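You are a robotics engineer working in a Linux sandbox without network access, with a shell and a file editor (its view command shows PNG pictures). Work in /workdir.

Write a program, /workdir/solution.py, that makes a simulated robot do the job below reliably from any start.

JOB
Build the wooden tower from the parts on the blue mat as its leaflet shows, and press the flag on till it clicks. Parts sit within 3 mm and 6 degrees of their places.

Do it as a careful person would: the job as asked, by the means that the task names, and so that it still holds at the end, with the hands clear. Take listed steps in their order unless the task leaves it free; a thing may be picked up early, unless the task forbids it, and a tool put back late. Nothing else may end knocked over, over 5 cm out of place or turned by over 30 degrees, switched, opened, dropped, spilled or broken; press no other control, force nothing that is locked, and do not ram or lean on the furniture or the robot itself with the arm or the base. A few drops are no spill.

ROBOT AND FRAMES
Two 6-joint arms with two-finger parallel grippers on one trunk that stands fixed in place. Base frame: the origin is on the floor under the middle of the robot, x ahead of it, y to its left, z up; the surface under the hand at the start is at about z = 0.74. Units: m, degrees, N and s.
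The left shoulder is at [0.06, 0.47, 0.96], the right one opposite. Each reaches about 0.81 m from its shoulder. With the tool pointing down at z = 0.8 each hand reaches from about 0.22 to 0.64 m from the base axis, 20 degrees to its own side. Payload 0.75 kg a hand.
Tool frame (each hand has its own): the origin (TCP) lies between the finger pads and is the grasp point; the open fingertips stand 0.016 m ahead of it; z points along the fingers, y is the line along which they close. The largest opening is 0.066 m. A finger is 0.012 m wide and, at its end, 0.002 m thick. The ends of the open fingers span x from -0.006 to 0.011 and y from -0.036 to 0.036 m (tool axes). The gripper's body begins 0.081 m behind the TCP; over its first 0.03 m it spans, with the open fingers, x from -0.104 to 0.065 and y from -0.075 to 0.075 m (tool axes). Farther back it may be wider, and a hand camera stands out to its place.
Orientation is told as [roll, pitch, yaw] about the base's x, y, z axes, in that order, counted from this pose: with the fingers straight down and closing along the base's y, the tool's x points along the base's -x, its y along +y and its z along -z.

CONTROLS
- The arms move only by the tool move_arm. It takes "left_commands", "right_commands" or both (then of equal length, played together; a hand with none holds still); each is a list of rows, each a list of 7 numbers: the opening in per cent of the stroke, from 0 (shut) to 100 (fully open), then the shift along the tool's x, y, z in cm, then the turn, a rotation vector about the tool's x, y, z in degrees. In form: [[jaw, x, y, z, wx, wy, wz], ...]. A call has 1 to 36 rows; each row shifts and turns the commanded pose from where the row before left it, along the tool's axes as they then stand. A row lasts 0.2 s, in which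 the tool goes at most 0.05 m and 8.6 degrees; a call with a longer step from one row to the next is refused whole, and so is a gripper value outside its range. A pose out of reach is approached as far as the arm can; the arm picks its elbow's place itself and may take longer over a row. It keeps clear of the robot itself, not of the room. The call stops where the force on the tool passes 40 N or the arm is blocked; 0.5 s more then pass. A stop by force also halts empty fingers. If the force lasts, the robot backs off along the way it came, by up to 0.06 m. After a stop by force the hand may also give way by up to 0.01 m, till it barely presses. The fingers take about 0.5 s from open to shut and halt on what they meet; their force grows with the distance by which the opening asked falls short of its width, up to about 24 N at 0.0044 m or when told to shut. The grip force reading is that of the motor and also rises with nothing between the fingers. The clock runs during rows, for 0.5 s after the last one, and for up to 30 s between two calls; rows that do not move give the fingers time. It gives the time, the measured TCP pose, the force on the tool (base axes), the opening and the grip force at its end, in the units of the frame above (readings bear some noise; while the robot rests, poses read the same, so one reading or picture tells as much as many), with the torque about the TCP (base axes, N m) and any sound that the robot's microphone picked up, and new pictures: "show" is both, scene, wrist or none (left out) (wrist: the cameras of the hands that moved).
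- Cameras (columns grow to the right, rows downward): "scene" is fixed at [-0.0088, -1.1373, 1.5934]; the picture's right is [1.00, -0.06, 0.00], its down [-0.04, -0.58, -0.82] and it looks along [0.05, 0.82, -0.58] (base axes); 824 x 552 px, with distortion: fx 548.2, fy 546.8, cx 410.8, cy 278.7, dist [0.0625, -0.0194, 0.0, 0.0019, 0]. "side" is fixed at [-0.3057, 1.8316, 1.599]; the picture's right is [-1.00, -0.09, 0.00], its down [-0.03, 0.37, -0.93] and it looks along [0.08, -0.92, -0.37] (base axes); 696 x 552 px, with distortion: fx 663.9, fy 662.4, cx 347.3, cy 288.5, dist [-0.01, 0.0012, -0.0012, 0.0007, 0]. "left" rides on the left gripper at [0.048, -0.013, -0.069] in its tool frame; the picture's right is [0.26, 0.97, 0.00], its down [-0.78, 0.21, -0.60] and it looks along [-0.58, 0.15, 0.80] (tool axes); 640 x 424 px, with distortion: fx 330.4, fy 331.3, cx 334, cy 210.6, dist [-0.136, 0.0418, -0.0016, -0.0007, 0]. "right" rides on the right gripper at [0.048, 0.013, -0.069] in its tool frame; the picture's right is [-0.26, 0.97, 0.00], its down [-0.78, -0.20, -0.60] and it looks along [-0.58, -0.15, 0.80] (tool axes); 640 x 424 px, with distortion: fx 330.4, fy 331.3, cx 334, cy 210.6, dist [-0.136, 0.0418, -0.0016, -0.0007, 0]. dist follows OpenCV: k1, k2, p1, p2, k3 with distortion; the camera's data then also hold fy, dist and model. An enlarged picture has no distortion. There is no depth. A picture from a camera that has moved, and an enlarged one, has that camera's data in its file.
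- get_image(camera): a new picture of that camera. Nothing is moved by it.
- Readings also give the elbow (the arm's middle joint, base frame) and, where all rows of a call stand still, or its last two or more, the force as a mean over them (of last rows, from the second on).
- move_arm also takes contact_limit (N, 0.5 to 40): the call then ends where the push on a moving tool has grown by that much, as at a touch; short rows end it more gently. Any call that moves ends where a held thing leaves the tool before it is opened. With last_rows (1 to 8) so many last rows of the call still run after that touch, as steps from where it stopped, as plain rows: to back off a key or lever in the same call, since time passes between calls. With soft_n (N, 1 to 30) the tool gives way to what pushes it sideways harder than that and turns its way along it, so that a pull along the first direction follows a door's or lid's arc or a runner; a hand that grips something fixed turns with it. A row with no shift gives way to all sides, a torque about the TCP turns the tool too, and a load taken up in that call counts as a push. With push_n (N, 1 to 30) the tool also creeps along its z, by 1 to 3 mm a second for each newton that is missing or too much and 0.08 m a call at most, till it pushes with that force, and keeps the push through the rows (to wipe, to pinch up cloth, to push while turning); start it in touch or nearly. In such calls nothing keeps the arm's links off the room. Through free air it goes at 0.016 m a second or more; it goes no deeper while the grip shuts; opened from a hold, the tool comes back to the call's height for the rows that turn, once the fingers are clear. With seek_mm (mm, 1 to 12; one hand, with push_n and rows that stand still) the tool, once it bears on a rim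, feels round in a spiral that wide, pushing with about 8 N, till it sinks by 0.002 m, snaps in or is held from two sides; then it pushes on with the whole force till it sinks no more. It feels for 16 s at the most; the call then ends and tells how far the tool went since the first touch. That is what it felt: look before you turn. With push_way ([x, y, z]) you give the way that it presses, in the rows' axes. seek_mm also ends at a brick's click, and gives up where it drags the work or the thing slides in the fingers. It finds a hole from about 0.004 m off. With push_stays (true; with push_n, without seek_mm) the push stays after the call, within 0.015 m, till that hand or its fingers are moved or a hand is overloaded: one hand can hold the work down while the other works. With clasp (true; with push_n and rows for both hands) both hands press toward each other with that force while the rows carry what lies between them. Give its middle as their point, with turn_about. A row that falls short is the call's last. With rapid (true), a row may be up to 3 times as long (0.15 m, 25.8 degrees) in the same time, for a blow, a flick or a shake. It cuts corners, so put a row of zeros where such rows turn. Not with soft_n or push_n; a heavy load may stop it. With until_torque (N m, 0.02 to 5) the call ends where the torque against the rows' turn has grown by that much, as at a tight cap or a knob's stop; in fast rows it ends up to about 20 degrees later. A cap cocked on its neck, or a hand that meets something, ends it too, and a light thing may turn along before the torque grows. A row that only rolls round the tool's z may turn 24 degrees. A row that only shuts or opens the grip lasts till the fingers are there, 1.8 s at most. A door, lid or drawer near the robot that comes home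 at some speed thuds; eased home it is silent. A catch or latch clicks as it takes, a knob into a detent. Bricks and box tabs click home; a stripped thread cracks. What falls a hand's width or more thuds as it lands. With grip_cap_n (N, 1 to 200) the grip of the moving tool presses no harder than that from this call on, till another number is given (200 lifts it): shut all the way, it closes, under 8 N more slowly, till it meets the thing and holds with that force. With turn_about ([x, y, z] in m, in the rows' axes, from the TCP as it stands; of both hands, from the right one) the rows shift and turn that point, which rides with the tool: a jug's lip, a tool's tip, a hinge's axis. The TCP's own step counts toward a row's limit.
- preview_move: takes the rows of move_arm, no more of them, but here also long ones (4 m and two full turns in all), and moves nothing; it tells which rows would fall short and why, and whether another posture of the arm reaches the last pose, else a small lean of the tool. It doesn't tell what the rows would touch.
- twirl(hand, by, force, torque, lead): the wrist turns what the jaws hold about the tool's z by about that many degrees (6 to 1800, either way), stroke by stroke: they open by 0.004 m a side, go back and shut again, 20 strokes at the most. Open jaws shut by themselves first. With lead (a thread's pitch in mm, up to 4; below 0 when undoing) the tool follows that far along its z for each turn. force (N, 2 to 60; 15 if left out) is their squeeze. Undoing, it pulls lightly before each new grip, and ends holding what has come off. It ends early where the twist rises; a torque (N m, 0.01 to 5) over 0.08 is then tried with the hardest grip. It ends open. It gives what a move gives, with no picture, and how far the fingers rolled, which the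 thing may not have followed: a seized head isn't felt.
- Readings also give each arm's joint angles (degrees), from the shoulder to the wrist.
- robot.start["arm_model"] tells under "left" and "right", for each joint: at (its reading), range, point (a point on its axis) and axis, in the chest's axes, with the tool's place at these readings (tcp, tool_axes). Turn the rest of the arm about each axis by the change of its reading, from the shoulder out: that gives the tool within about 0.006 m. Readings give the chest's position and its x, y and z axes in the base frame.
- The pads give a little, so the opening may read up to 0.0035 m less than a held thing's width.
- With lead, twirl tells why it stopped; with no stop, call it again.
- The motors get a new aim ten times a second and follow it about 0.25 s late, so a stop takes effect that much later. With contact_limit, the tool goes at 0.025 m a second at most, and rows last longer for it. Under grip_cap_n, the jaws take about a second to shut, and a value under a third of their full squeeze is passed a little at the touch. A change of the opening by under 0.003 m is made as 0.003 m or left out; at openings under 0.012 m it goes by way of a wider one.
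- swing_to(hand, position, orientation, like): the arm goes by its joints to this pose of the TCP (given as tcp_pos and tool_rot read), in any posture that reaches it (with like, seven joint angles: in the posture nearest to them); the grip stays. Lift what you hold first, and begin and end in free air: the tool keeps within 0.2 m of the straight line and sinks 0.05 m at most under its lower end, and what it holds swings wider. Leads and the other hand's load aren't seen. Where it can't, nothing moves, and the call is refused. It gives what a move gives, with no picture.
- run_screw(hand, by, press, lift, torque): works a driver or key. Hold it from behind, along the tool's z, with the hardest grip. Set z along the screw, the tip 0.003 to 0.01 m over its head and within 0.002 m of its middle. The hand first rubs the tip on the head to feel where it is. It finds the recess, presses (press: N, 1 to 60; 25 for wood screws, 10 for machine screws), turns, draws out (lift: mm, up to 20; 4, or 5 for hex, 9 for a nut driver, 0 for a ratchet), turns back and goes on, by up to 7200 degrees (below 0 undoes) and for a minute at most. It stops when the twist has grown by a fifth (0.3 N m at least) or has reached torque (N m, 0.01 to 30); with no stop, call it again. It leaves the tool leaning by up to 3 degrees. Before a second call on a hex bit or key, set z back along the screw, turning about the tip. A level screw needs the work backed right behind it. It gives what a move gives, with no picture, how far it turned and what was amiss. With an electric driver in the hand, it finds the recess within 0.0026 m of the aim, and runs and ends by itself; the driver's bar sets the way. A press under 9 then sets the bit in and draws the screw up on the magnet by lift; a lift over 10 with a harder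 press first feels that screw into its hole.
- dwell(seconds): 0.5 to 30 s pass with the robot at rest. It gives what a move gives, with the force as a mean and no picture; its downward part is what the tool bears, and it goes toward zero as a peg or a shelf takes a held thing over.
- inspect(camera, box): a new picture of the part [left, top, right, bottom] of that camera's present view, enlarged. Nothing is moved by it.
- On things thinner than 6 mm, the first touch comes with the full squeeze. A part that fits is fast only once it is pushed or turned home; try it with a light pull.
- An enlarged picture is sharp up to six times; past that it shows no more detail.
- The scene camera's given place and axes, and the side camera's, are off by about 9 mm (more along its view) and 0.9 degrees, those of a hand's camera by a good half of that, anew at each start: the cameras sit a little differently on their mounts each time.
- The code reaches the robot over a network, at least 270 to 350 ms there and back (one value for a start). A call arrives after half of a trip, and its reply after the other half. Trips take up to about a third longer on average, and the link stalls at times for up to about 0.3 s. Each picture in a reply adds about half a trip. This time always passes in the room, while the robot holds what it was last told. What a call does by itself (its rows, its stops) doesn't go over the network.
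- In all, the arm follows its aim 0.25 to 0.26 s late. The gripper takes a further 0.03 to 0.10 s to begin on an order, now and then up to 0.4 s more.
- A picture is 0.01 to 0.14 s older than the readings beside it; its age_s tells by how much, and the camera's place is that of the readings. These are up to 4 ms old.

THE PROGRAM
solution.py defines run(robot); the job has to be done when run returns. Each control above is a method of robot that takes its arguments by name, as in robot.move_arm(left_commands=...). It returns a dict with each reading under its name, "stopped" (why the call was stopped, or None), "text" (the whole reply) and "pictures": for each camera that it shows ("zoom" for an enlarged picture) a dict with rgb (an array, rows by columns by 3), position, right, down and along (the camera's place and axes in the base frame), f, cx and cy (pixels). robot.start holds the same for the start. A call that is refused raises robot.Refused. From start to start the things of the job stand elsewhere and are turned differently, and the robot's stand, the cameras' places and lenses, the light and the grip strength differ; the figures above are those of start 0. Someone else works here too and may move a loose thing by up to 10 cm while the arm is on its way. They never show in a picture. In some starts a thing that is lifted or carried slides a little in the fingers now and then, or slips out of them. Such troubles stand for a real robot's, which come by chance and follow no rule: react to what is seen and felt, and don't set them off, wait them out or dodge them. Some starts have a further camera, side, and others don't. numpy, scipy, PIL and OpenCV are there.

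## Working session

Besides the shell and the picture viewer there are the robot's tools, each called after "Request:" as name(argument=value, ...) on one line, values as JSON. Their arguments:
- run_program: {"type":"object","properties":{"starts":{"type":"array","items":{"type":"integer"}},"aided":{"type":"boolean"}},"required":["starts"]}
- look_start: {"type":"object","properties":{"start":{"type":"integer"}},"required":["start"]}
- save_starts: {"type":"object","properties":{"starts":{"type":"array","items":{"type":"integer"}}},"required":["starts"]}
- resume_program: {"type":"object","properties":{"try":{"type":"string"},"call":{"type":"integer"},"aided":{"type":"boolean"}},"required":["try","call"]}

Start 0 reads:
time: 0.0
left_tcp_pos: [0.3976, 0.2331, 1.0124]
left_tool_rot: [0.8, 1.0, -0.2]
left_wrist_force: [-0.5, 0.4, 0.2]
left_ft_torque: [-0.02, -0.04, 0.05]
left_width: 0.0661
left_grip_force: 0.1
left_joint angles: [35.1, 11.6, 0.0, 84.1, 0.0, 85.6, 34.9]
left_elbow: [0.1571, 0.402, 1.242]
right_tcp_pos: [0.3351, -0.1096, 1.0117]
right_tool_rot: [-0.9, 0.8, 0.2]
right_wrist_force: [-0.1, 0.4, -0.3]
right_ft_torque: [-0.01, 0.06, 0.01]
right_width: 0.0661
right_grip_force: 0.1
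right_joint angles: [52.6, 19.9, 0.0, 72.1, 0.1, 89.3, 52.3]
right_elbow: [0.1559, -0.3448, 1.2219]
chest position: [0.0001, -0.0001, 0.9601]
chest axes: [[1.0, 0.0, 0.0], [0.0, 1.0, 0.0], [0.0, 0.0, 1.0]]
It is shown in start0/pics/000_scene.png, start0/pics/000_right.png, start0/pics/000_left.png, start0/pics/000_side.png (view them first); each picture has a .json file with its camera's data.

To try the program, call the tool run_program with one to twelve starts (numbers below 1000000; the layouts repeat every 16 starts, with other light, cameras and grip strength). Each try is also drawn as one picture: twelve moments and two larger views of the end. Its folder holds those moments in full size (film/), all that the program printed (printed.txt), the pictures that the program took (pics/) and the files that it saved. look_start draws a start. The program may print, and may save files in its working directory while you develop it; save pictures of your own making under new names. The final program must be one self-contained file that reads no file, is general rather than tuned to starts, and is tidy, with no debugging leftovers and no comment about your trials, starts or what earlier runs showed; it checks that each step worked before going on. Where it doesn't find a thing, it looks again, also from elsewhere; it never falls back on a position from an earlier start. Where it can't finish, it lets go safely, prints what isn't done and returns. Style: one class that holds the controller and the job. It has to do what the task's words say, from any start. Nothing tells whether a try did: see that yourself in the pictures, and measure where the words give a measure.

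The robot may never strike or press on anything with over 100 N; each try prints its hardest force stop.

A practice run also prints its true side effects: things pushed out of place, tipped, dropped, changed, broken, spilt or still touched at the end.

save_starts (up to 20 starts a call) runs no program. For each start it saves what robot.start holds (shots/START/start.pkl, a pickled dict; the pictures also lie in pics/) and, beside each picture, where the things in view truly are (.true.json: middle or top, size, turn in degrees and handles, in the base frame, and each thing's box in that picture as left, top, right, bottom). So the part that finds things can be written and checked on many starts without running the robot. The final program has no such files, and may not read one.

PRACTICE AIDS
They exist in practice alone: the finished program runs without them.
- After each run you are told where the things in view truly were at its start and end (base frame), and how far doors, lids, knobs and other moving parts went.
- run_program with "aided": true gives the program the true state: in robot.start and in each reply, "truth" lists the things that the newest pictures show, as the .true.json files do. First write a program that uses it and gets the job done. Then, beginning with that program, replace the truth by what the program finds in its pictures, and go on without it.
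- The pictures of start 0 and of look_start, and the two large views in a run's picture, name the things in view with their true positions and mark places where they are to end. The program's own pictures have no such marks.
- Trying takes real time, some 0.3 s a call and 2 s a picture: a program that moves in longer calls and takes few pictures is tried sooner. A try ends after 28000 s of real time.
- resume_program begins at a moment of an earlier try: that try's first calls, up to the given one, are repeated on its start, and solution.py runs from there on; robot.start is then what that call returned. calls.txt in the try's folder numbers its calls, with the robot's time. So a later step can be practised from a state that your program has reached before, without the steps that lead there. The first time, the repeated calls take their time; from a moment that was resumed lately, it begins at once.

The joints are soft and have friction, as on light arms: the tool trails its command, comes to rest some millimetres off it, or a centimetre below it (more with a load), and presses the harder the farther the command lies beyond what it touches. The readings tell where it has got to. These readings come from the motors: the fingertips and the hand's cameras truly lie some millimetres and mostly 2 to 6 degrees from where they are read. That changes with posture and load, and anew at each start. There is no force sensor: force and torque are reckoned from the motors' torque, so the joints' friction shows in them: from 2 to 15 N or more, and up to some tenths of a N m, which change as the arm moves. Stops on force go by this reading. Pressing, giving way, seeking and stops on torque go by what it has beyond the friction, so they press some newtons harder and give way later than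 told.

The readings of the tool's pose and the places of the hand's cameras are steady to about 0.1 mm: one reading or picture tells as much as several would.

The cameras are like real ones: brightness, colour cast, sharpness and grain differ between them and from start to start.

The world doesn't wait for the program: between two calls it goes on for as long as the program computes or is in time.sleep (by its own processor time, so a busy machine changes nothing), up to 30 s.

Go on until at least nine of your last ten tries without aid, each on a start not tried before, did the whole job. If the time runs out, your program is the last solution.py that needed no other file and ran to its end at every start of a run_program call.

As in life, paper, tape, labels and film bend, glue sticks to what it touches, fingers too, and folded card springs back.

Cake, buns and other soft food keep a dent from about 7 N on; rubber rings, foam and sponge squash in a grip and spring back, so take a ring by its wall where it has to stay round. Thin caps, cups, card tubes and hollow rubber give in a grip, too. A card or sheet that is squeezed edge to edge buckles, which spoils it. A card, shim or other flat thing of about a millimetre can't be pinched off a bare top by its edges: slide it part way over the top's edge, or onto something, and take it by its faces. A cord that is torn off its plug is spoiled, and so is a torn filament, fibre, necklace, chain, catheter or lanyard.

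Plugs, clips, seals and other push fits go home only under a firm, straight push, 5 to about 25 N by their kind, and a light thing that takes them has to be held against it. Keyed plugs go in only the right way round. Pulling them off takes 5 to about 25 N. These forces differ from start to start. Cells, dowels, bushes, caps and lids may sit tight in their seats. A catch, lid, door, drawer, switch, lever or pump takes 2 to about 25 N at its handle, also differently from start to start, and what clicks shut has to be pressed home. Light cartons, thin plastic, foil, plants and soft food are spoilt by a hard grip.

```bash
cd /workdir; ls -laR . | head -60; cat start0/pics/*.json | head -100; nproc; free -g; python3 -V
```

```text
.:
total 16
drwxr-xr-x  4 agent agent 4096 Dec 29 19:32 .
drwxr-xr-x 22 root  root  4096 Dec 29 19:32 ..
drwxr-xr-x  2 agent agent 4096 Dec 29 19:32 pics
drwxr-xr-x  3 agent agent 4096 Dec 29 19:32 start0

./pics:
total 8
drwxr-xr-x 2 agent agent 4096 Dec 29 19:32 .
drwxr-xr-x 4 agent agent 4096 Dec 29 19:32 ..

./start0:
total 12
drwxr-xr-x 3 agent agent 4096 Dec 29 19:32 .
drwxr-xr-x 4 agent agent 4096 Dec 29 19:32 ..
drwxr-xr-x 2 agent agent 4096 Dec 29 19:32 pics

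./start0/pics:
total 1932
drwxr-xr-x 2 agent agent   4096 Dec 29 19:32 .
drwxr-xr-x 3 agent agent   4096 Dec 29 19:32 ..
-rw-r--r-- 1 agent agent    276 Jan  1  1970 000_left.json
-rw-r--r-- 1 agent agent 319623 Jan  1  1970 000_left.png
-rw-r--r-- 1 agent agent    280 Jan  1  1970 000_right.json
-rw-r--r-- 1 agent agent 354341 Jan  1  1970 000_right.png
-rw-r--r-- 1 agent agent    275 Jan  1  1970 000_scene.json
-rw-r--r-- 1 agent agent 707888 Jan  1  1970 000_scene.png
-rw-r--r-- 1 agent agent    273 Jan  1  1970 000_side.json
-rw-r--r-- 1 agent agent 561876 Jan  1  1970 000_side.png
{"position": [0.3511, 0.2194, 1.0824], "right": [-0.253, 0.9673, 0.0187], "down": [0.7874, 0.1947, 0.5849], "along": [0.5621, 0.1627, -0.8109], "f": 330.4, "cx": 334.0, "cy": 210.6, "fy": 331.3, "dist": [-0.136, 0.0418, -0.0016, -0.0007, 0], "model": "radial", "age_s": 0.131}{"position": [0.2879, -0.0956, 1.0813], "right": [0.2519, 0.9675, -0.0192], "down": [0.7851, -0.1927, 0.5886], "along": [0.5658, -0.1634, -0.8082], "f": 330.4, "cx": 334.0, "cy": 210.6, "fy": 331.3, "dist": [-0.136, 0.0418, -0.0016, -0.0007, 0], "model": "radial", "age_s": 0.116}{"position": [-0.0088, -1.1373, 1.5934], "right": [0.9979, -0.0646, 0.0], "down": [-0.0372, -0.5752, -0.8172], "along": [0.0528, 0.8155, -0.5764], "f": 548.2, "cx": 410.8, "cy": 278.7, "fy": 546.8, "dist": [0.0625, -0.0194, 0.0, 0.0019, 0], "model": "radial", "age_s": 0.103}{"position": [-0.3057, 1.8316, 1.599], "right": [-0.996, -0.0894, 0.0], "down": [-0.0333, 0.3708, -0.9281], "along": [0.083, -0.9244, -0.3723], "f": 663.9, "cx": 347.3, "cy": 288.5, "fy": 662.4, "dist": [-0.01, 0.0012, -0.0012, 0.0007, 0], "model": "radial", "age_s": 0.12}2
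               total        used        free      shared  buff/cache   available
Mem:               3           0           3           0           0           3
Swap:              0           0           0
Python 3.13.15
```

View /workdir/start0/pics/000_scene.png

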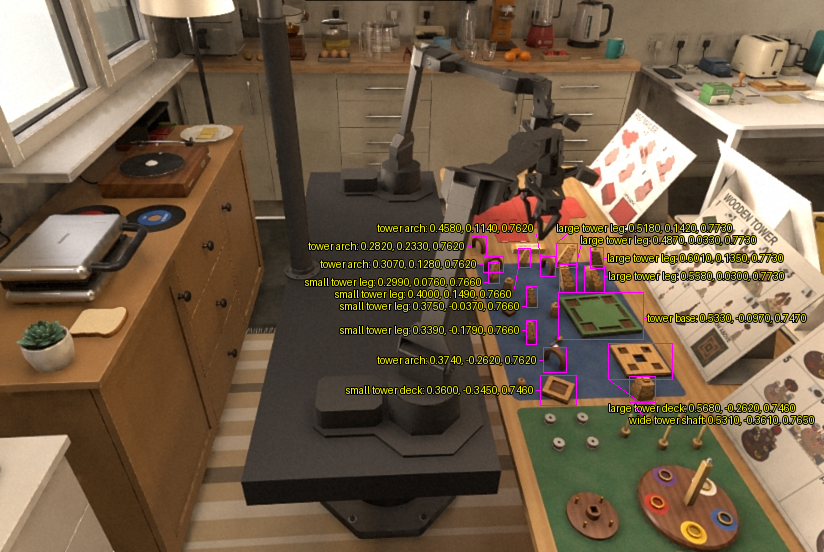

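View /workdir/start0/pics/000_right.png

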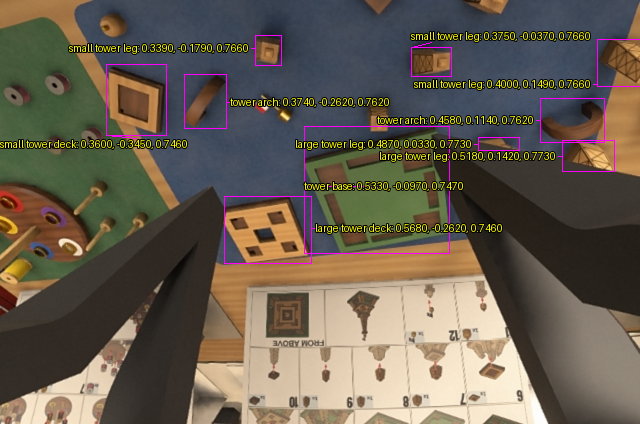

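View /workdir/start0/pics/000_left.png

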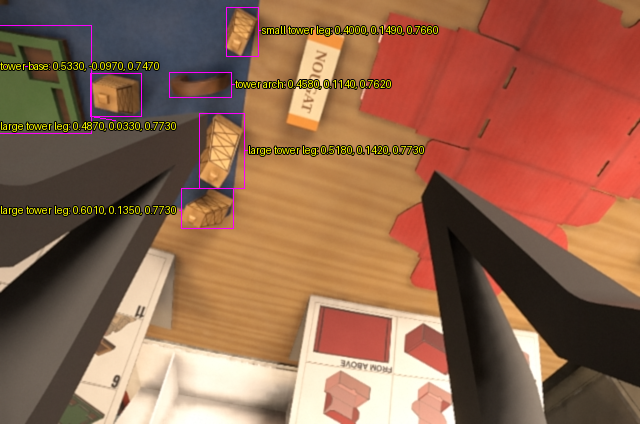

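View /workdir/start0/pics/000_side.png

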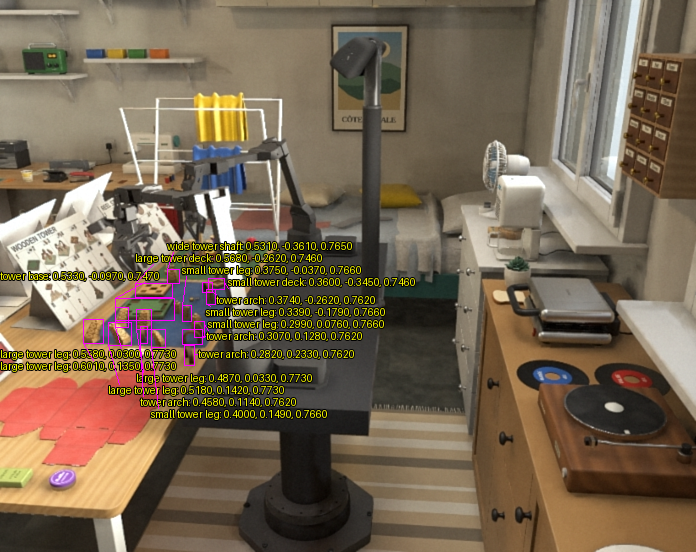

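Request:
save_starts(starts=[0,1,2,3,4,5,6,7,8,9,10,11,12,13,14,15])

```text
shots/0: start.pkl, pics/000_scene.true.json, pics/000_right.true.json, pics/000_left.true.json, pics/000_side.true.json
shots/1: start.pkl, pics/000_scene.true.json, pics/000_right.true.json, pics/000_left.true.json, pics/000_side.true.json
shots/2: start.pkl, pics/000_scene.true.json, pics/000_right.true.json, pics/000_left.true.json, pics/000_side.true.json
shots/3: start.pkl, pics/000_scene.true.json, pics/000_right.true.json, pics/000_left.true.json, pics/000_side.true.json
shots/4: start.pkl, pics/000_scene.true.json, pics/000_right.true.json, pics/000_left.true.json, pics/000_side.true.json
shots/5: start.pkl, pics/000_scene.true.json, pics/000_right.true.json, pics/000_left.true.json, pics/000_side.true.json
shots/6: start.pkl, pics/000_scene.true.json, pics/000_right.true.json, pics/000_left.true.json, pics/000_side.true.json
shots/7: start.pkl, pics/000_scene.true.json, pics/000_right.true.json, pics/000_left.true.json, pics/000_side.true.json
shots/8: start.pkl, pics/000_scene.true.json, pics/000_right.true.json, pics/000_left.true.json, pics/000_side.true.json
shots/9: start.pkl, pics/000_scene.true.json, pics/000_right.true.json, pics/000_left.true.json, pics/000_side.true.json
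shots/10: start.pkl, pics/000_scene.true.json, pics/000_right.true.json, pics/000_left.true.json, pics/000_side.true.json
shots/11: start.pkl, pics/000_scene.true.json, pics/000_right.true.json, pics/000_left.true.json, pics/000_side.true.json
shots/12: start.pkl, pics/000_scene.true.json, pics/000_right.true.json, pics/000_left.true.json, pics/000_side.true.json
shots/13: start.pkl, pics/000_scene.true.json, pics/000_right.true.json, pics/000_left.true.json, pics/000_side.true.json
shots/14: start.pkl, pics/000_scene.true.json, pics/000_right.true.json, pics/000_left.true.json, pics/000_side.true.json
shots/15: start.pkl, pics/000_scene.true.json, pics/000_right.true.json, pics/000_left.true.json, pics/000_side.true.json
```

```bash
cd /workdir; ls shots/0/pics; cat shots/0/pics/000_scene.true.json; echo; python3 -c "
import pickle
s=pickle.load(open('shots/0/start.pkl','rb'))
for k,v in s.items():
    if k!='pictures': print(k, v)
for k,v in s['pictures'].items(): print(k, {a:(b if a!='rgb' else b.shape) for a,b in v.items()})
"; pip list 2>/dev/null; which gcc g++ cc
```

```text
000_left.json
000_left.png
000_left.true.json
000_right.json
000_right.png
000_right.true.json
000_scene.json
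000_scene.png
000_scene.true.json
000_side.json
000_side.png
000_side.true.json
{"time_s": 0.0, "things": [{"name": "tower base", "centre": [0.533, -0.097, 0.747], "size": [0.15, 0.15, 0.014], "yaw": -84.0, "tilt": 0, "foot_top_z": [0.74, 0.754], "box": [558, 292, 643, 339]}, {"name": "large tower leg", "centre": [0.558, 0.03, 0.773], "size": [0.042, 0.042, 0.066], "yaw": -66.0, "tilt": 0, "foot_top_z": [0.74, 0.806], "box": [584, 265, 604, 292]}, {"name": "large tower leg", "centre": [0.601, 0.135, 0.773], "size": [0.042, 0.042, 0.066], "yaw": -17.0, "tilt": 0, "foot_top_z": [0.74, 0.806], "box": [590, 247, 603, 268]}, {"name": "large tower leg", "centre": [0.487, 0.033, 0.773], "size": [0.042, 0.042, 0.066], "yaw": -90.0, "tilt": 0, "foot_top_z": [0.74, 0.806], "box": [559, 264, 576, 292]}, {"name": "large tower leg", "centre": [0.518, 0.142, 0.773], "size": [0.042, 0.042, 0.066], "yaw": 158.0, "tilt": 0, "foot_top_z": [0.74, 0.806], "box": [556, 243, 577, 267]}, {"name": "tower arch", "centre": [0.374, -0.262, 0.762], "size": [0.054, 0.012, 0.043], "yaw": 128.0, "tilt": 0, "foot_top_z": [0.74, 0.783], "box": [543, 347, 566, 372]}, {"name": "tower arch", "centre": [0.307, 0.128, 0.762], "size": [0.054, 0.012, 0.043], "yaw": -170.0, "tilt": 0, "foot_top_z": [0.74, 0.783], "box": [483, 256, 503, 272]}, {"name": "tower arch", "centre": [0.458, 0.114, 0.762], "size": [0.054, 0.012, 0.043], "yaw": -74.0, "tilt": 0, "foot_top_z": [0.74, 0.783], "box": [540, 256, 555, 276]}, {"name": "tower arch", "centre": [0.282, 0.233, 0.762], "size": [0.054, 0.012, 0.043], "yaw": 124.0, "tilt": 0, "foot_top_z": [0.74, 0.783], "box": [471, 236, 486, 255]}, {"name": "large tower deck", "centre": [0.568, -0.262, 0.746], "size": [0.1, 0.1, 0.012], "yaw": -88.0, "tilt": 0, "foot_top_z": [0.74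, 0.752], "box": [608, 343, 672, 379]}, {"name": "small tower leg", "centre": [0.299, 0.076, 0.766], "size": [0.026, 0.026, 0.052], "yaw": -161.0, "tilt": 0, "foot_top_z": [0.74, 0.792], "box": [488, 262, 499, 283]}, {"name": "small tower leg", "centre": [0.339, -0.179, 0.766], "size": [0.026, 0.026, 0.052], "yaw": -114.0, "tilt": 0, "foot_top_z": [0.74, 0.792], "box": [526, 320, 536, 344]}, {"name": "small tower leg", "centre": [0.4, 0.149, 0.766], "size": [0.026, 0.026, 0.052], "yaw": 164.0, "tilt": 0, "foot_top_z": [0.74, 0.792], "box": [518, 248, 530, 267]}, {"name": "small tower leg", "centre": [0.375, -0.037, 0.766], "size": [0.026, 0.026, 0.052], "yaw": -93.0, "tilt": 0, "foot_top_z": [0.74, 0.792], "box": [526, 286, 537, 307]}, {"name": "small tower deck", "centre": [0.36, -0.345, 0.746], "size": [0.058, 0.058, 0.012], "yaw": 147.0, "tilt": 0, "foot_top_z": [0.74, 0.752], "box": [540, 375, 576, 405]}, {"name": "wide tower shaft", "centre": [0.531, -0.361, 0.765], "size": [0.034, 0.034, 0.05], "yaw": 96.0, "tilt": 0, "foot_top_z": [0.74, 0.79], "box": [629, 376, 655, 402]}]}
stopped None
text time: 0.0
left_tcp_pos: [0.3976, 0.2331, 1.0124]
left_tool_rot: [0.8, 1.0, -0.2]
left_wrist_force: [-0.5, 0.4, 0.2]
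left_ft_torque: [-0.02, -0.04, 0.05]
left_width: 0.0661
left_grip_force: 0.1
left_joint angles: [35.1, 11.6, 0.0, 84.1, 0.0, 85.6, 34.9]
left_elbow: [0.1571, 0.402, 1.242]
right_tcp_pos: [0.3351, -0.1096, 1.0117]
right_tool_rot: [-0.9, 0.8, 0.2]
right_wrist_force: [-0.1, 0.4, -0.3]
right_ft_torque: [-0.01, 0.06, 0.01]
right_width: 0.0661
right_grip_force: 0.1
right_joint angles: [52.6, 19.9, 0.0, 72.1, 0.1, 89.3, 52.3]
right_elbow: [0.1559, -0.3448, 1.2219]
chest position: [0.0001, -0.0001, 0.9601]
chest axes: [[1.0, 0.0, 0.0], [0.0, 1.0, 0.0], [0.0, 0.0, 1.0]]
time 0.0
left_tcp_pos [0.3976, 0.2331, 1.0124]
left_tool_rot [0.8, 1.0, -0.2]
left_wrist_force [-0.5, 0.4, 0.2]
left_ft_torque [-0.02, -0.04, 0.05]
left_width 0.0661
left_grip_force 0.1
left_joint angles [35.1, 11.6, 0.0, 84.1, 0.0, 85.6, 34.9]
left_elbow [0.1571, 0.402, 1.242]
right_tcp_pos [0.3351, -0.1096, 1.0117]
right_tool_rot [-0.9, 0.8, 0.2]
right_wrist_force [-0.1, 0.4, -0.3]
right_ft_torque [-0.01, 0.06, 0.01]
right_width 0.0661
right_grip_force 0.1
right_joint angles [52.6, 19.9, 0.0, 72.1, 0.1, 89.3, 52.3]
right_elbow [0.1559, -0.3448, 1.2219]
chest position [0.0001, -0.0001, 0.9601]
chest axes [[1.0, 0.0, 0.0], [0.0, 1.0, 0.0], [0.0, 0.0, 1.0]]
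arm_model {'left': {'at': [35.1, 11.59, 0.0, 84.13, -0.04, 85.64, 34.9], 'range': [[-175.0, 175.0], [-104.0, 70.0], [0.0, 0.0], [2.0, 178.0], [-175.0, 175.0], [-105.0, 126.0], [-175.0, 175.0]], 'point': [[0.06, 0.47, -0.0481], [0.06, 0.47, 0.0], [0.06, 0.47, 0.0], [0.157, 0.4018, 0.2819], [0.3198, 0.2874, 0.262], [0.4012, 0.2302, 0.2521], [0.3993, 0.2316, 0.1474]], 'axis': [[0.0, 0.0, -1.0], [0.575, 0.8181, 0.0], [0.0, 0.0, 0.0], [0.575, 0.8181, 0.0], [-0.8141, 0.5722, 0.0995], [0.5751, 0.8181, 0.0006], [0.019, -0.0141, 0.9997]], 'slides': [False, False, False, False, False, False, False], 'tcp': [0.3975, 0.233, 0.0524], 'tool_axes': [[-0.9998, 0.0027, 0.0183], [0.0029, 0.9999, 0.0141], [-0.0182, 0.0141, -0.9997]]}, 'right': {'at': [52.6, 19.87, 0.0, 72.14, 0.1, 89.26, 52.31], 'range': [[-175.0, 175.0], [-104.0, 70.0], [0.0, 0.0], [2.0, 178.0], [-175.0, 175.0], [-105.0, 126.0], [-175.0, 175.0]], 'point': [[0.06, -0.47, -0.048], [0.06, -0.47, 0.0], [0.06, -0.47, 0.0], [0.1559, -0.3445, 0.2619], [0.2773, -0.1857, 0.2549], [0.338, -0.1063, 0.2514], [0.3365, -0.108, 0.1467]], 'axis': [[0.0, 0.0, 1.0], [-0.7945, 0.6073, 0.0], [0.0, 0.0, 0.0], [-0.7945, 0.6073, 0.0], [0.6069, 0.794, -0.035], [-0.7944, 0.6074, 0.0017], [-0.0148, -0.0165, -0.9998]], 'slides': [False, False, False, False, False, False, False], 'tcp': [0.3351, -0.1096, 0.0517], 'tool_axes': [[-0.9999, -0.0042, 0.0141], [-0.0044, 0.9999, -0.0164], [-0.014, -0.0165, -0.9998]]}}
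scene {'position': array([-0.0088, -1.1373,  1.5934]), 'right': array([ 0.9979, -0.0646,  0.    ]), 'down': array([-0.0372, -0.5752, -0.8172]), 'along': array([ 0.0528,  0.8155, -0.5764]), 'f': 548.2, 'cx': 410.8, 'cy': 278.7, 'fy': 546.8, 'dist': array([ 0.0625, -0.0194,  0.    ,  0.0019,  0.    ]), 'model': 'radial', 'age_s': 0.103, 'rgb': (552, 824, 3)}
right {'position': array([ 0.2879, -0.0956,  1.0813]), 'right': array([ 0.2519,  0.9675, -0.0192]), 'down': array([ 0.7851, -0.1927,  0.5886]), 'along': array([ 0.5658, -0.1634, -0.8082]), 'f': 330.4, 'cx': 334.0, 'cy': 210.6, 'fy': 331.3, 'dist': array([-0.136 ,  0.0418, -0.0016, -0.0007,  0.    ]), 'model': 'radial', 'age_s': 0.116, 'rgb': (424, 640, 3)}
left {'position': array([0.3511, 0.2194, 1.0824]), 'right': array([-0.253 ,  0.9673,  0.0187]), 'down': array([0.7874, 0.1947, 0.5849]), 'along': array([ 0.5621,  0.1627, -0.8109]), 'f': 330.4, 'cx': 334.0, 'cy': 210.6, 'fy': 331.3, 'dist': array([-0.136 ,  0.0418, -0.0016, -0.0007,  0.    ]), 'model': 'radial', 'age_s': 0.131, 'rgb': (424, 640, 3)}
side {'position': array([-0.3057,  1.8316,  1.599 ]), 'right': array([-0.996 , -0.0894,  0.    ]), 'down': array([-0.0333,  0.3708, -0.9281]), 'along': array([ 0.083 , -0.9244, -0.3723]), 'f': 663.9, 'cx': 347.3, 'cy': 288.5, 'fy': 662.4, 'dist': array([-0.01  ,  0.0012, -0.0012,  0.0007,  0.    ]), 'model': 'radial', 'age_s': 0.12, 'rgb': (552, 696, 3)}which: no gcc in (/usr/local/sbin:/usr/local/bin:/usr/sbin:/usr/bin:/sbin:/bin)
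which: no g++ in (/usr/local/sbin:/usr/local/bin:/usr/sbin:/usr/bin:/sbin:/bin)
which: no cc in (/usr/local/sbin:/usr/local/bin:/usr/sbin:/usr/bin:/sbin:/bin)
```

```bash
cd /workdir; python3 -c "
import numpy,scipy,cv2,PIL; print(numpy.__version__,scipy.__version__,cv2.__version__,PIL.__version__)
import pkgutil; print([m.name for m in pkgutil.iter_modules() if 'site-packages' in str(m.module_finder)])
"
python3 - <<'E'
import json,glob
for s in range(16):
    seen={}
    for f in glob.glob(f'shots/{s}/pics/*.true.json'):
        for t in json.load(open(f))['things']:
            seen[(t['name'],tuple(t['centre']))]=t
    print('---',s,len(seen))
    if s<5:
      for k in sorted(seen): print(k, seen[k]['size'], seen[k]['yaw'], seen[k]['tilt'], {a:b for a,b in seen[k].items() if a not in('name','centre','size','yaw','tilt','box','foot_top_z')})
E
python3 - <<'E'
from PIL import Image
ims=[Image.open(f'/workdir/shots/{s}/pics/000_scene.png') for s in range(6)]
print([i.size for i in ims])
W=Image.new('RGB',(824*2,552*3))
for k,i in enumerate(ims): W.paste(i,((k%2)*824,(k//2)*552))
W.save('/workdir/pics/m.png')
E
```

```text
2.3.5 1.16.1 4.12.0 12.3.0
['OpenGL', 'PIL', 'absl', 'etils', 'fsspec', 'glfw', 'importlib_resources', 'mujoco', 'numpy', 'scipy', 'typing_extensions', 'zipp']
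--- 0 16
('large tower deck', (0.568, -0.262, 0.746)) [0.1, 0.1, 0.012] -88.0 0 {}
('large tower leg', (0.487, 0.033, 0.773)) [0.042, 0.042, 0.066] -90.0 0 {}
('large tower leg', (0.518, 0.142, 0.773)) [0.042, 0.042, 0.066] 158.0 0 {}
('large tower leg', (0.558, 0.03, 0.773)) [0.042, 0.042, 0.066] -66.0 0 {}
('large tower leg', (0.601, 0.135, 0.773)) [0.042, 0.042, 0.066] -17.0 0 {}
('small tower deck', (0.36, -0.345, 0.746)) [0.058, 0.058, 0.012] 147.0 0 {}
('small tower leg', (0.299, 0.076, 0.766)) [0.026, 0.026, 0.052] -161.0 0 {}
('small tower leg', (0.339, -0.179, 0.766)) [0.026, 0.026, 0.052] -114.0 0 {}
('small tower leg', (0.375, -0.037, 0.766)) [0.026, 0.026, 0.052] -93.0 0 {}
('small tower leg', (0.4, 0.149, 0.766)) [0.026, 0.026, 0.052] 164.0 0 {}
('tower arch', (0.282, 0.233, 0.762)) [0.054, 0.012, 0.043] 124.0 0 {}
('tower arch', (0.307, 0.128, 0.762)) [0.054, 0.012, 0.043] -170.0 0 {}
('tower arch', (0.374, -0.262, 0.762)) [0.054, 0.012, 0.043] 128.0 0 {}
('tower arch', (0.458, 0.114, 0.762)) [0.054, 0.012, 0.043] -74.0 0 {}
('tower base', (0.533, -0.097, 0.747)) [0.15, 0.15, 0.014] -84.0 0 {}
('wide tower shaft', (0.531, -0.361, 0.765)) [0.034, 0.034, 0.05] 96.0 0 {}
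--- 1 16
('large tower deck', (0.586, -0.209, 0.746)) [0.1, 0.1, 0.012] -173.0 0 {}
('large tower leg', (0.497, 0.249, 0.773)) [0.042, 0.042, 0.066] -177.0 0 {}
('large tower leg', (0.516, 0.128, 0.773)) [0.042, 0.042, 0.066] -88.0 0 {}
('large tower leg', (0.564, 0.212, 0.773)) [0.042, 0.042, 0.066] 23.0 0 {}
('large tower leg', (0.63, 0.134, 0.773)) [0.042, 0.042, 0.066] -94.0 0 {}
('small tower deck', (0.461, -0.248, 0.746)) [0.058, 0.058, 0.012] 101.0 0 {}
('small tower leg', (0.301, 0.172, 0.766)) [0.026, 0.026, 0.052] -174.0 0 {}
('small tower leg', (0.333, 0.216, 0.766)) [0.026, 0.026, 0.052] 100.0 0 {}
('small tower leg', (0.348, 0.108, 0.766)) [0.026, 0.026, 0.052] 115.0 0 {}
('small tower leg', (0.36, -0.174, 0.766)) [0.026, 0.026, 0.052] -55.0 0 {}
('tower arch', (0.412, 0.247, 0.762)) [0.054, 0.012, 0.043] 5.0 0 {}
('tower arch', (0.429, -0.029, 0.762)) [0.054, 0.012, 0.043] -94.0 0 {}
('tower arch', (0.588, 0.288, 0.762)) [0.054, 0.012, 0.043] -149.0 0 {}
('tower arch', (0.653, 0.314, 0.762)) [0.054, 0.012, 0.043] 77.0 0 {}
('tower base', (0.559, -0.019, 0.747)) [0.15, 0.15, 0.014] -164.0 0 {}
('wide tower shaft', (0.278, -0.221, 0.765)) [0.034, 0.034, 0.05] -100.0 0 {}
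--- 2 16
('large tower deck', (0.563, -0.212, 0.746)) [0.1, 0.1, 0.012] 101.0 0 {}
('large tower leg', (0.389, 0.186, 0.773)) [0.042, 0.042, 0.066] -145.0 0 {}
('large tower leg', (0.477, 0.151, 0.773)) [0.042, 0.042, 0.066] -84.0 0 {}
('large tower leg', (0.578, 0.145, 0.773)) [0.042, 0.042, 0.066] -104.0 0 {}
('large tower leg', (0.59, 0.217, 0.773)) [0.042, 0.042, 0.066] -1.0 0 {}
('small tower deck', (0.441, -0.202, 0.746)) [0.058, 0.058, 0.012] -68.0 0 {}
('small tower leg', (0.269, -0.055, 0.766)) [0.026, 0.026, 0.052] 59.0 0 {}
('small tower leg', (0.282, 0.088, 0.766)) [0.026, 0.026, 0.052] -16.0 0 {}
('small tower leg', (0.303, 0.26, 0.766)) [0.026, 0.026, 0.052] 61.0 0 {}
('small tower leg', (0.36, 0.128, 0.766)) [0.026, 0.026, 0.052] 176.0 0 {}
('tower arch', (0.305, 0.018, 0.762)) [0.054, 0.012, 0.043] -97.0 0 {}
('tower arch', (0.323, 0.35, 0.762)) [0.054, 0.012, 0.043] 156.0 0 {}
('tower arch', (0.383, -0.045, 0.762)) [0.054, 0.012, 0.043] -95.0 0 {}
('tower arch', (0.39, 0.034, 0.762)) [0.054, 0.012, 0.043] -99.0 0 {}
('tower base', (0.501, 0.012, 0.747)) [0.15, 0.15, 0.014] -92.0 0 {}
('wide tower shaft', (0.315, -0.12, 0.765)) [0.034, 0.034, 0.05] -29.0 0 {}
--- 3 16
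('large tower deck', (0.611, -0.381, 0.746)) [0.1, 0.1, 0.012] -49.0 0 {}
('large tower leg', (0.541, 0.114, 0.773)) [0.042, 0.042, 0.066] 168.0 0 {}
('large tower leg', (0.566, -0.039, 0.773)) [0.042, 0.042, 0.066] -57.0 0 {}
('large tower leg', (0.608, 0.058, 0.773)) [0.042, 0.042, 0.066] -4.0 0 {}
('large tower leg', (0.635, -0.125, 0.773)) [0.042, 0.042, 0.066] -121.0 0 {}
('small tower deck', (0.457, -0.337, 0.746)) [0.058, 0.058, 0.012] -86.0 0 {}
('small tower leg', (0.316, -0.14, 0.766)) [0.026, 0.026, 0.052] -95.0 0 {}
('small tower leg', (0.361, -0.033, 0.766)) [0.026, 0.026, 0.052] 131.0 0 {}
('small tower leg', (0.42, 0.119, 0.766)) [0.026, 0.026, 0.052] 173.0 0 {}
('small tower leg', (0.426, -0.022, 0.766)) [0.026, 0.026, 0.052] 44.0 0 {}
('tower arch', (0.349, 0.215, 0.762)) [0.054, 0.012, 0.043] 50.0 0 {}
('tower arch', (0.359, 0.114, 0.762)) [0.054, 0.012, 0.043] -137.0 0 {}
('tower arch', (0.442, 0.06, 0.762)) [0.054, 0.012, 0.043] -101.0 0 {}
('tower arch', (0.496, -0.011, 0.762)) [0.054, 0.012, 0.043] -88.0 0 {}
('tower base', (0.483, -0.171, 0.747)) [0.15, 0.15, 0.014] -92.0 0 {}
('wide tower shaft', (0.353, -0.205, 0.765)) [0.034, 0.034, 0.05] 91.0 0 {}
--- 4 16
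('large tower deck', (0.619, -0.168, 0.746)) [0.1, 0.1, 0.012] -68.0 0 {}
('large tower leg', (0.525, 0.307, 0.773)) [0.042, 0.042, 0.066] -176.0 0 {}
('large tower leg', (0.557, 0.19, 0.773)) [0.042, 0.042, 0.066] -91.0 0 {}
('large tower leg', (0.622, 0.307, 0.773)) [0.042, 0.042, 0.066] -12.0 0 {}
('large tower leg', (0.651, 0.18, 0.773)) [0.042, 0.042, 0.066] -79.0 0 {}
('small tower deck', (0.484, -0.108, 0.746)) [0.058, 0.058, 0.012] 1.0 0 {}
('small tower leg', (0.384, 0.267, 0.766)) [0.026, 0.026, 0.052] -88.0 0 {}
('small tower leg', (0.413, 0.165, 0.766)) [0.026, 0.026, 0.052] 174.0 0 {}
('small tower leg', (0.432, 0.26, 0.766)) [0.026, 0.026, 0.052] 31.0 0 {}
('small tower leg', (0.67, -0.069, 0.766)) [0.026, 0.026, 0.052] 10.0 0 {}
('tower arch', (0.351, 0.174, 0.762)) [0.054, 0.012, 0.043] -86.0 0 {}
('tower arch', (0.39, 0.375, 0.762)) [0.054, 0.012, 0.043] 110.0 0 {}
('tower arch', (0.46, 0.196, 0.762)) [0.054, 0.012, 0.043] -113.0 0 {}
('tower arch', (0.754, 0.269, 0.762)) [0.054, 0.012, 0.043] -132.0 0 {}
('tower base', (0.55, 0.045, 0.747)) [0.15, 0.15, 0.014] -90.0 0 {}
('wide tower shaft', (0.409, -0.157, 0.765)) [0.034, 0.034, 0.05] 52.0 0 {}
--- 5 16
--- 6 16
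--- 7 16
--- 8 16
--- 9 16
--- 10 16
--- 11 16
--- 12 16
--- 13 16
--- 14 16
--- 15 16
[(824, 552), (824, 552), (824, 552), (824, 552), (824, 552), (824, 552)]
```

View /workdir/pics/m.png

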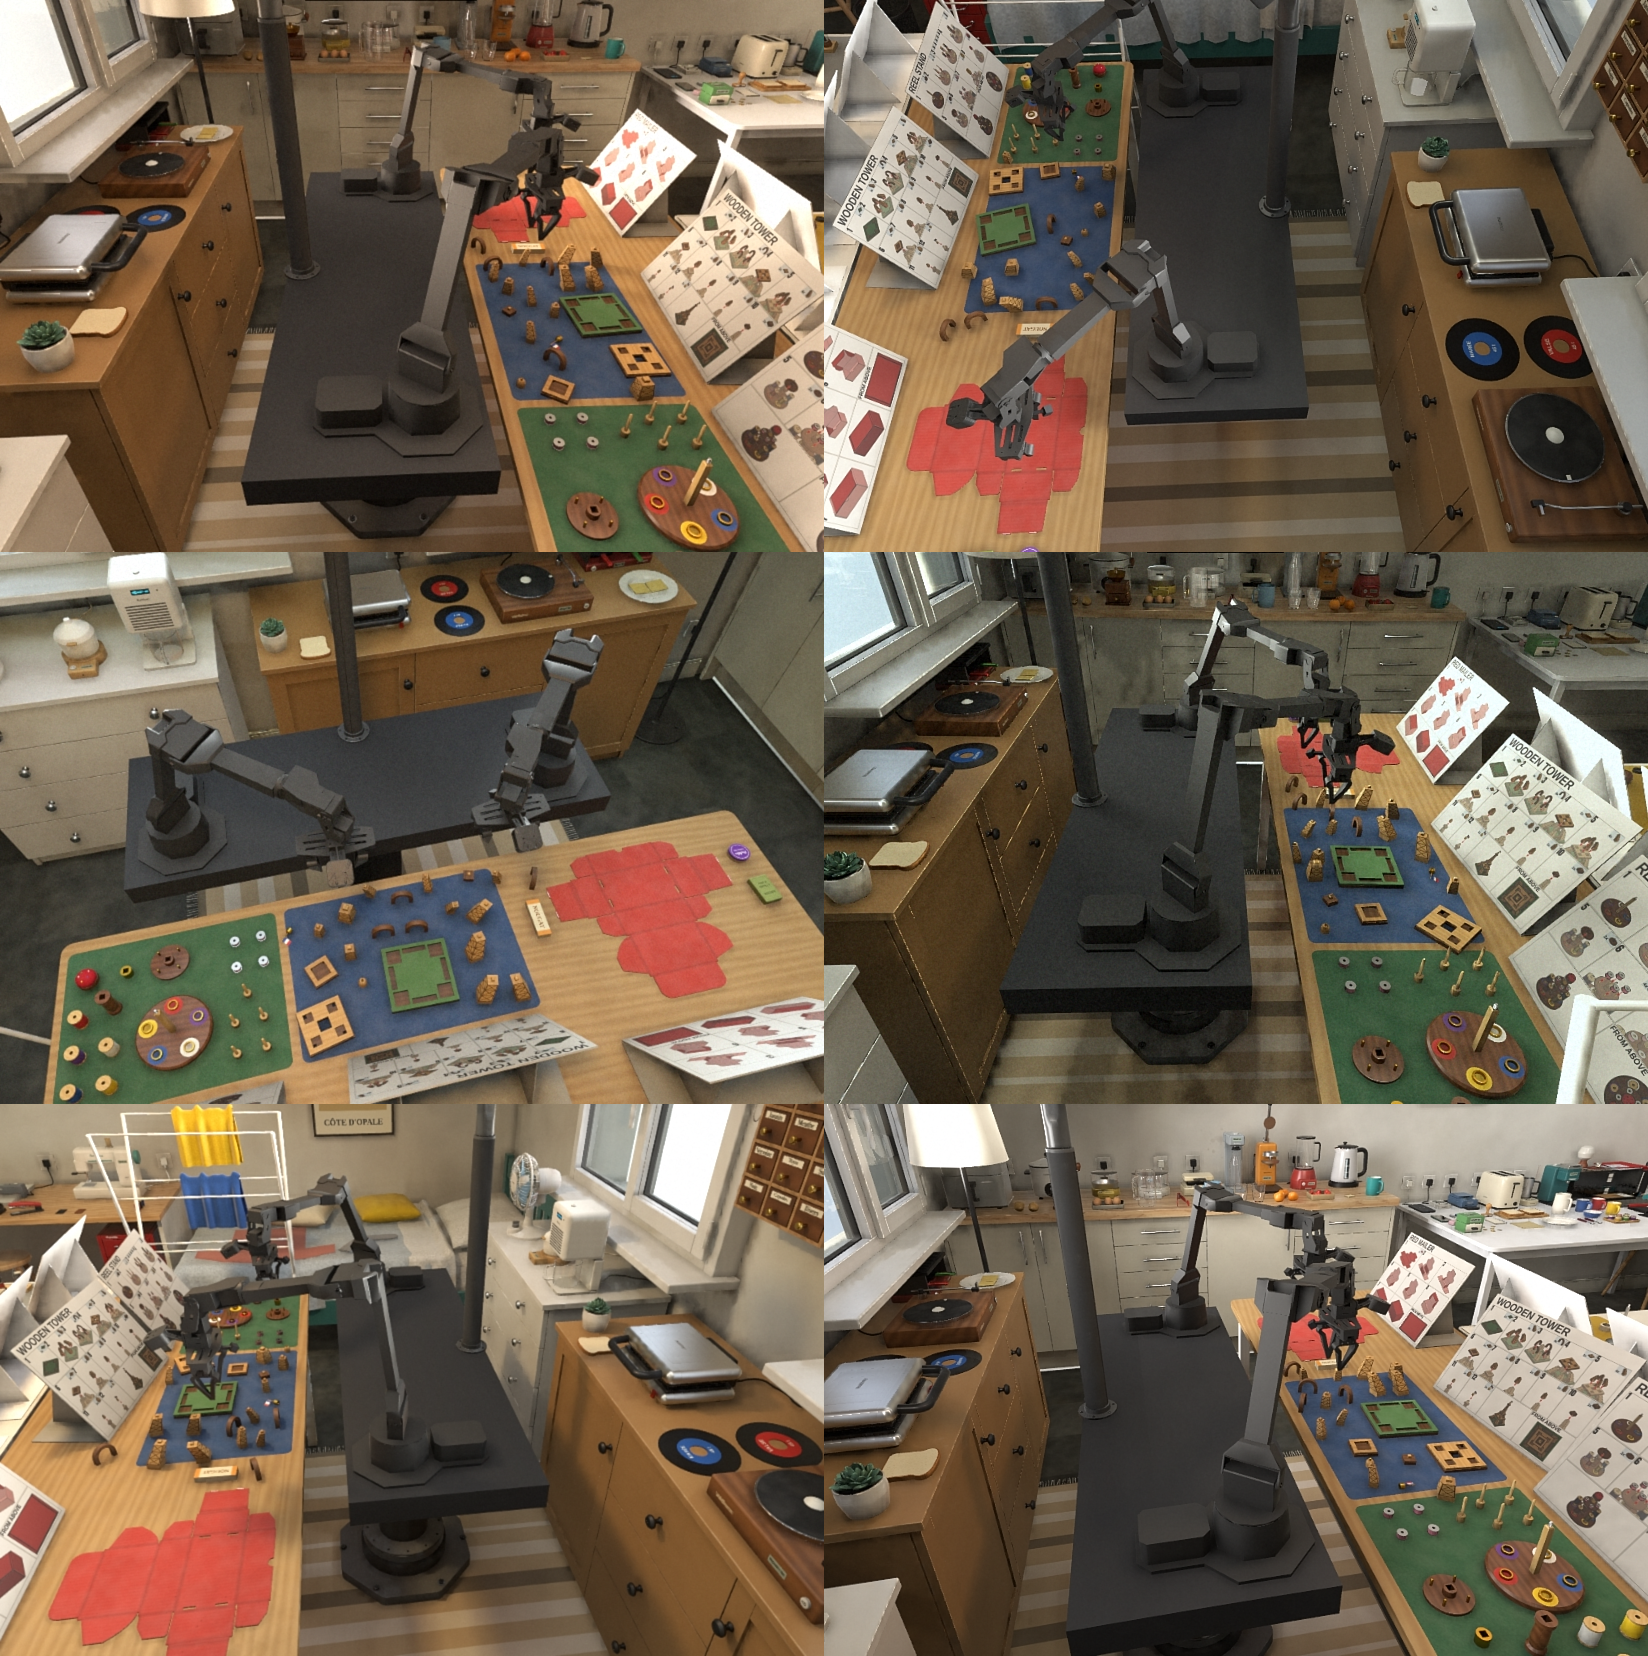

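```bash
cd /workdir; cat > solution.py <<'E'
import numpy as np, pickle
from scipy.spatial.transform import Rotation as Rot
D=np.diag([-1.,1,-1])
def Rof(rpy): return Rot.from_euler('xyz',rpy,degrees=True).as_matrix()@D
def run(robot):
    r=robot.start
    print(r['text'])
    r=robot.inspect(camera='scene',box=[630,180,824,390])
    print(r['text'])
    r=robot.inspect(camera='scene',box=[470,230,700,410])
    r=robot.swing_to(hand='right',position=[0.50,-0.12,0.98],orientation=[0,-35,0])
    print(r['text'])
    r=robot.get_image(camera='right')
    print(r['text'])
    for b in ([100,0,320,150],[300,0,520,150],[100,130,320,280],[300,130,520,280],[200,250,420,400]):
        robot.inspect(camera='right',box=b)
    r=robot.swing_to(hand='right',position=[0.50,-0.12,0.90],orientation=[0,0,0])
    print(r['text'])
    r=robot.get_image(camera='right')
    r=robot.swing_to(hand='right',position=[0.36,-0.2,0.88],orientation=[0,0,0])
    print(r['text'])
    r=robot.get_image(camera='right')
    for k in range(3):
        r=robot.move_arm(right_commands=[[100,0,0,0,0,0,0]])
        print(r['text'])
    for k in range(3):
        r=robot.move_arm(right_commands=[[100,0,1,0,0,0,0]])
        print(r['right_tcp_pos'],r['right_tool_rot'])
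E
```

```text
(no output)
```

Request:
run_program(starts=[0], aided=true)

```text
start 0: the program ran to its end; ended at 18 s after 19 calls; force stops 0; side effects: none; picture: runs/002_start0/film.png
truly, at the start (base frame, m): tower base middle [0.533, -0.097, 0.747], turned -84.0 degrees; large tower leg middle [0.558, 0.03, 0.773], turned -66.0 degrees; large tower leg middle [0.601, 0.135, 0.773], turned -17.0 degrees; large tower leg middle [0.487, 0.033, 0.773], turned -90.0 degrees; large tower leg middle [0.518, 0.142, 0.773], turned 158.0 degrees; tower arch middle [0.374, -0.262, 0.762], turned 128.0 degrees; tower arch middle [0.307, 0.128, 0.762], turned -170.0 degrees; tower arch middle [0.458, 0.114, 0.762], turned -74.0 degrees; tower arch middle [0.282, 0.233, 0.762], turned 124.0 degrees; large tower deck middle [0.568, -0.262, 0.746], turned -88.0 degrees; small tower leg middle [0.299, 0.076, 0.766], turned -161.0 degrees; small tower leg middle [0.339, -0.179, 0.766], turned -114.0 degrees; small tower leg middle [0.4, 0.149, 0.766], turned 164.0 degrees; small tower leg middle [0.375, -0.037, 0.766], turned -93.0 degrees; small tower deck middle [0.36, -0.345, 0.746], turned 147.0 degrees; wide tower shaft middle [0.531, -0.361, 0.765], turned 96.0 degrees
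truly, at the end (base frame, m): tower base middle [0.533, -0.097, 0.747], turned -84.0 degrees; large tower leg middle [0.558, 0.03, 0.773], turned -66.0 degrees; large tower leg middle [0.601, 0.135, 0.773], turned -17.0 degrees; large tower leg middle [0.487, 0.033, 0.773], turned -90.0 degrees; large tower leg middle [0.518, 0.142, 0.773], turned 158.0 degrees; tower arch middle [0.374, -0.262, 0.762], turned 128.0 degrees; tower arch middle [0.307, 0.128, 0.762], turned -170.0 degrees; tower arch middle [0.458, 0.114, 0.762], turned -74.0 degrees; tower arch middle [0.282, 0.233, 0.762], turned 124.0 degrees; large tower deck middle [0.568, -0.262, 0.746], turned -88.0 degrees; small tower leg middle [0.299, 0.076, 0.766], turned -161.0 degrees; small tower leg middle [0.339, -0.179, 0.766], turned -114.0 degrees; small tower leg middle [0.4, 0.149, 0.766], turned 164.0 degrees; small tower leg middle [0.375, -0.037, 0.766], turned -93.0 degrees; small tower deck middle [0.36, -0.345, 0.746], turned 147.0 degrees; wide tower shaft middle [0.531, -0.361, 0.765], turned 96.0 degrees
4, 0.7, -0.7]
left_mean force: [-0.75, 0.76, -0.4]
left_ft_torque: [-0.03, 0.0, -0.03]
left_width: 0.0661
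left_grip_force: 0.0
left_joint angles: [35.1, 11.6, 0.0, 84.1, -0.1, 85.8, 34.9]
left_elbow: [0.1571, 0.402, 1.242]
right_tcp_pos: [0.3591, -0.2039, 0.8686]
right_tool_rot: [-1.2, 1.3, -0.1]
right_wrist_force: [8.3, 5.0, -3.0]
right_mean force: [7.76, 5.79, -2.47]
right_ft_torque: [-0.04, 0.1, 0.12]
right_width: 0.0661
right_grip_force: 0.1
right_joint angles: [41.6, 18.4, 0.0, 103.2, 0.0, 60.2, 41.7]
right_elbow: [0.1731, -0.369, 1.226]
right joints allow a turn about the tool's z of: [130.0, -210.0]
chest position: [0.0001, -0.0001, 0.9601]
chest axes: [[1.0, 0.0, 0.0], [0.0, 1.0, 0.0], [0.0, 0.0, 1.0]]
time: 13.7
left_tcp_pos: [0.3975, 0.2333, 1.0124]
left_tool_rot: [1.0, 1.1, -0.2]
left_wrist_force: [-1.1, 0.8, 0.8]
left_mean force: [-1.1, 0.8, -0.25]
left_ft_torque: [-0.07, -0.02, -0.03]
left_width: 0.0661
left_grip_force: 0.2
left_joint angles: [35.1, 11.6, 0.0, 84.1, -0.1, 85.8, 34.9]
left_elbow: [0.1571, 0.402, 1.242]
right_tcp_pos: [0.359, -0.2039, 0.8687]
right_tool_rot: [-1.2, 1.3, -0.1]
right_wrist_force: [7.8, 5.9, -2.8]
right_mean force: [7.44, 5.51, -2.21]
right_ft_torque: [-0.1, 0.05, 0.11]
right_width: 0.0661
right_grip_force: 0.1
right_joint angles: [41.7, 18.4, 0.0, 103.3, 0.0, 60.2, 41.7]
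right_elbow: [0.1731, -0.369, 1.226]
right joints allow a turn about the tool's z of: [130.0, -210.0]
chest position: [0.0001, -0.0001, 0.9601]
chest axes: [[1.0, 0.0, 0.0], [0.0, 1.0, 0.0], [0.0, 0.0, 1.0]]
time: 14.7
left_tcp_pos: [0.3975, 0.2333, 1.0124]
left_tool_rot: [1.0, 1.1, -0.2]
left_wrist_force: [-1.2, 0.3, -0.9]
left_mean force: [-0.65, 0.78, -0.05]
left_ft_torque: [-0.06, -0.05, -0.05]
left_width: 0.0661
left_grip_force: 0.1
left_joint angles: [35.1, 11.6, 0.0, 84.1, -0.1, 85.8, 34.9]
left_elbow: [0.1571, 0.402, 1.242]
right_tcp_pos: [0.3591, -0.204, 0.8687]
right_tool_rot: [-1.2, 1.3, -0.1]
right_wrist_force: [7.0, 5.1, -2.1]
right_mean force: [7.52, 5.35, -2.55]
right_ft_torque: [-0.07, 0.04, 0.06]
right_width: 0.0661
right_grip_force: 0.2
right_joint angles: [41.7, 18.4, 0.0, 103.3, 0.0, 60.1, 41.7]
right_elbow: [0.1729, -0.3699, 1.226]
right joints allow a turn about the tool's z of: [130.0, -210.0]
chest position: [0.0001, -0.0001, 0.9601]
chest axes: [[1.0, 0.0, 0.0], [0.0, 1.0, 0.0], [0.0, 0.0, 1.0]]
[0.3566, -0.196, 0.8721] [-1.0, 1.0, 0.0]
[0.3572, -0.1864, 0.8725] [-0.9, 0.9, 0.0]
[0.3573, -0.1764, 0.8729] [-0.9, 0.9, -0.1]
```

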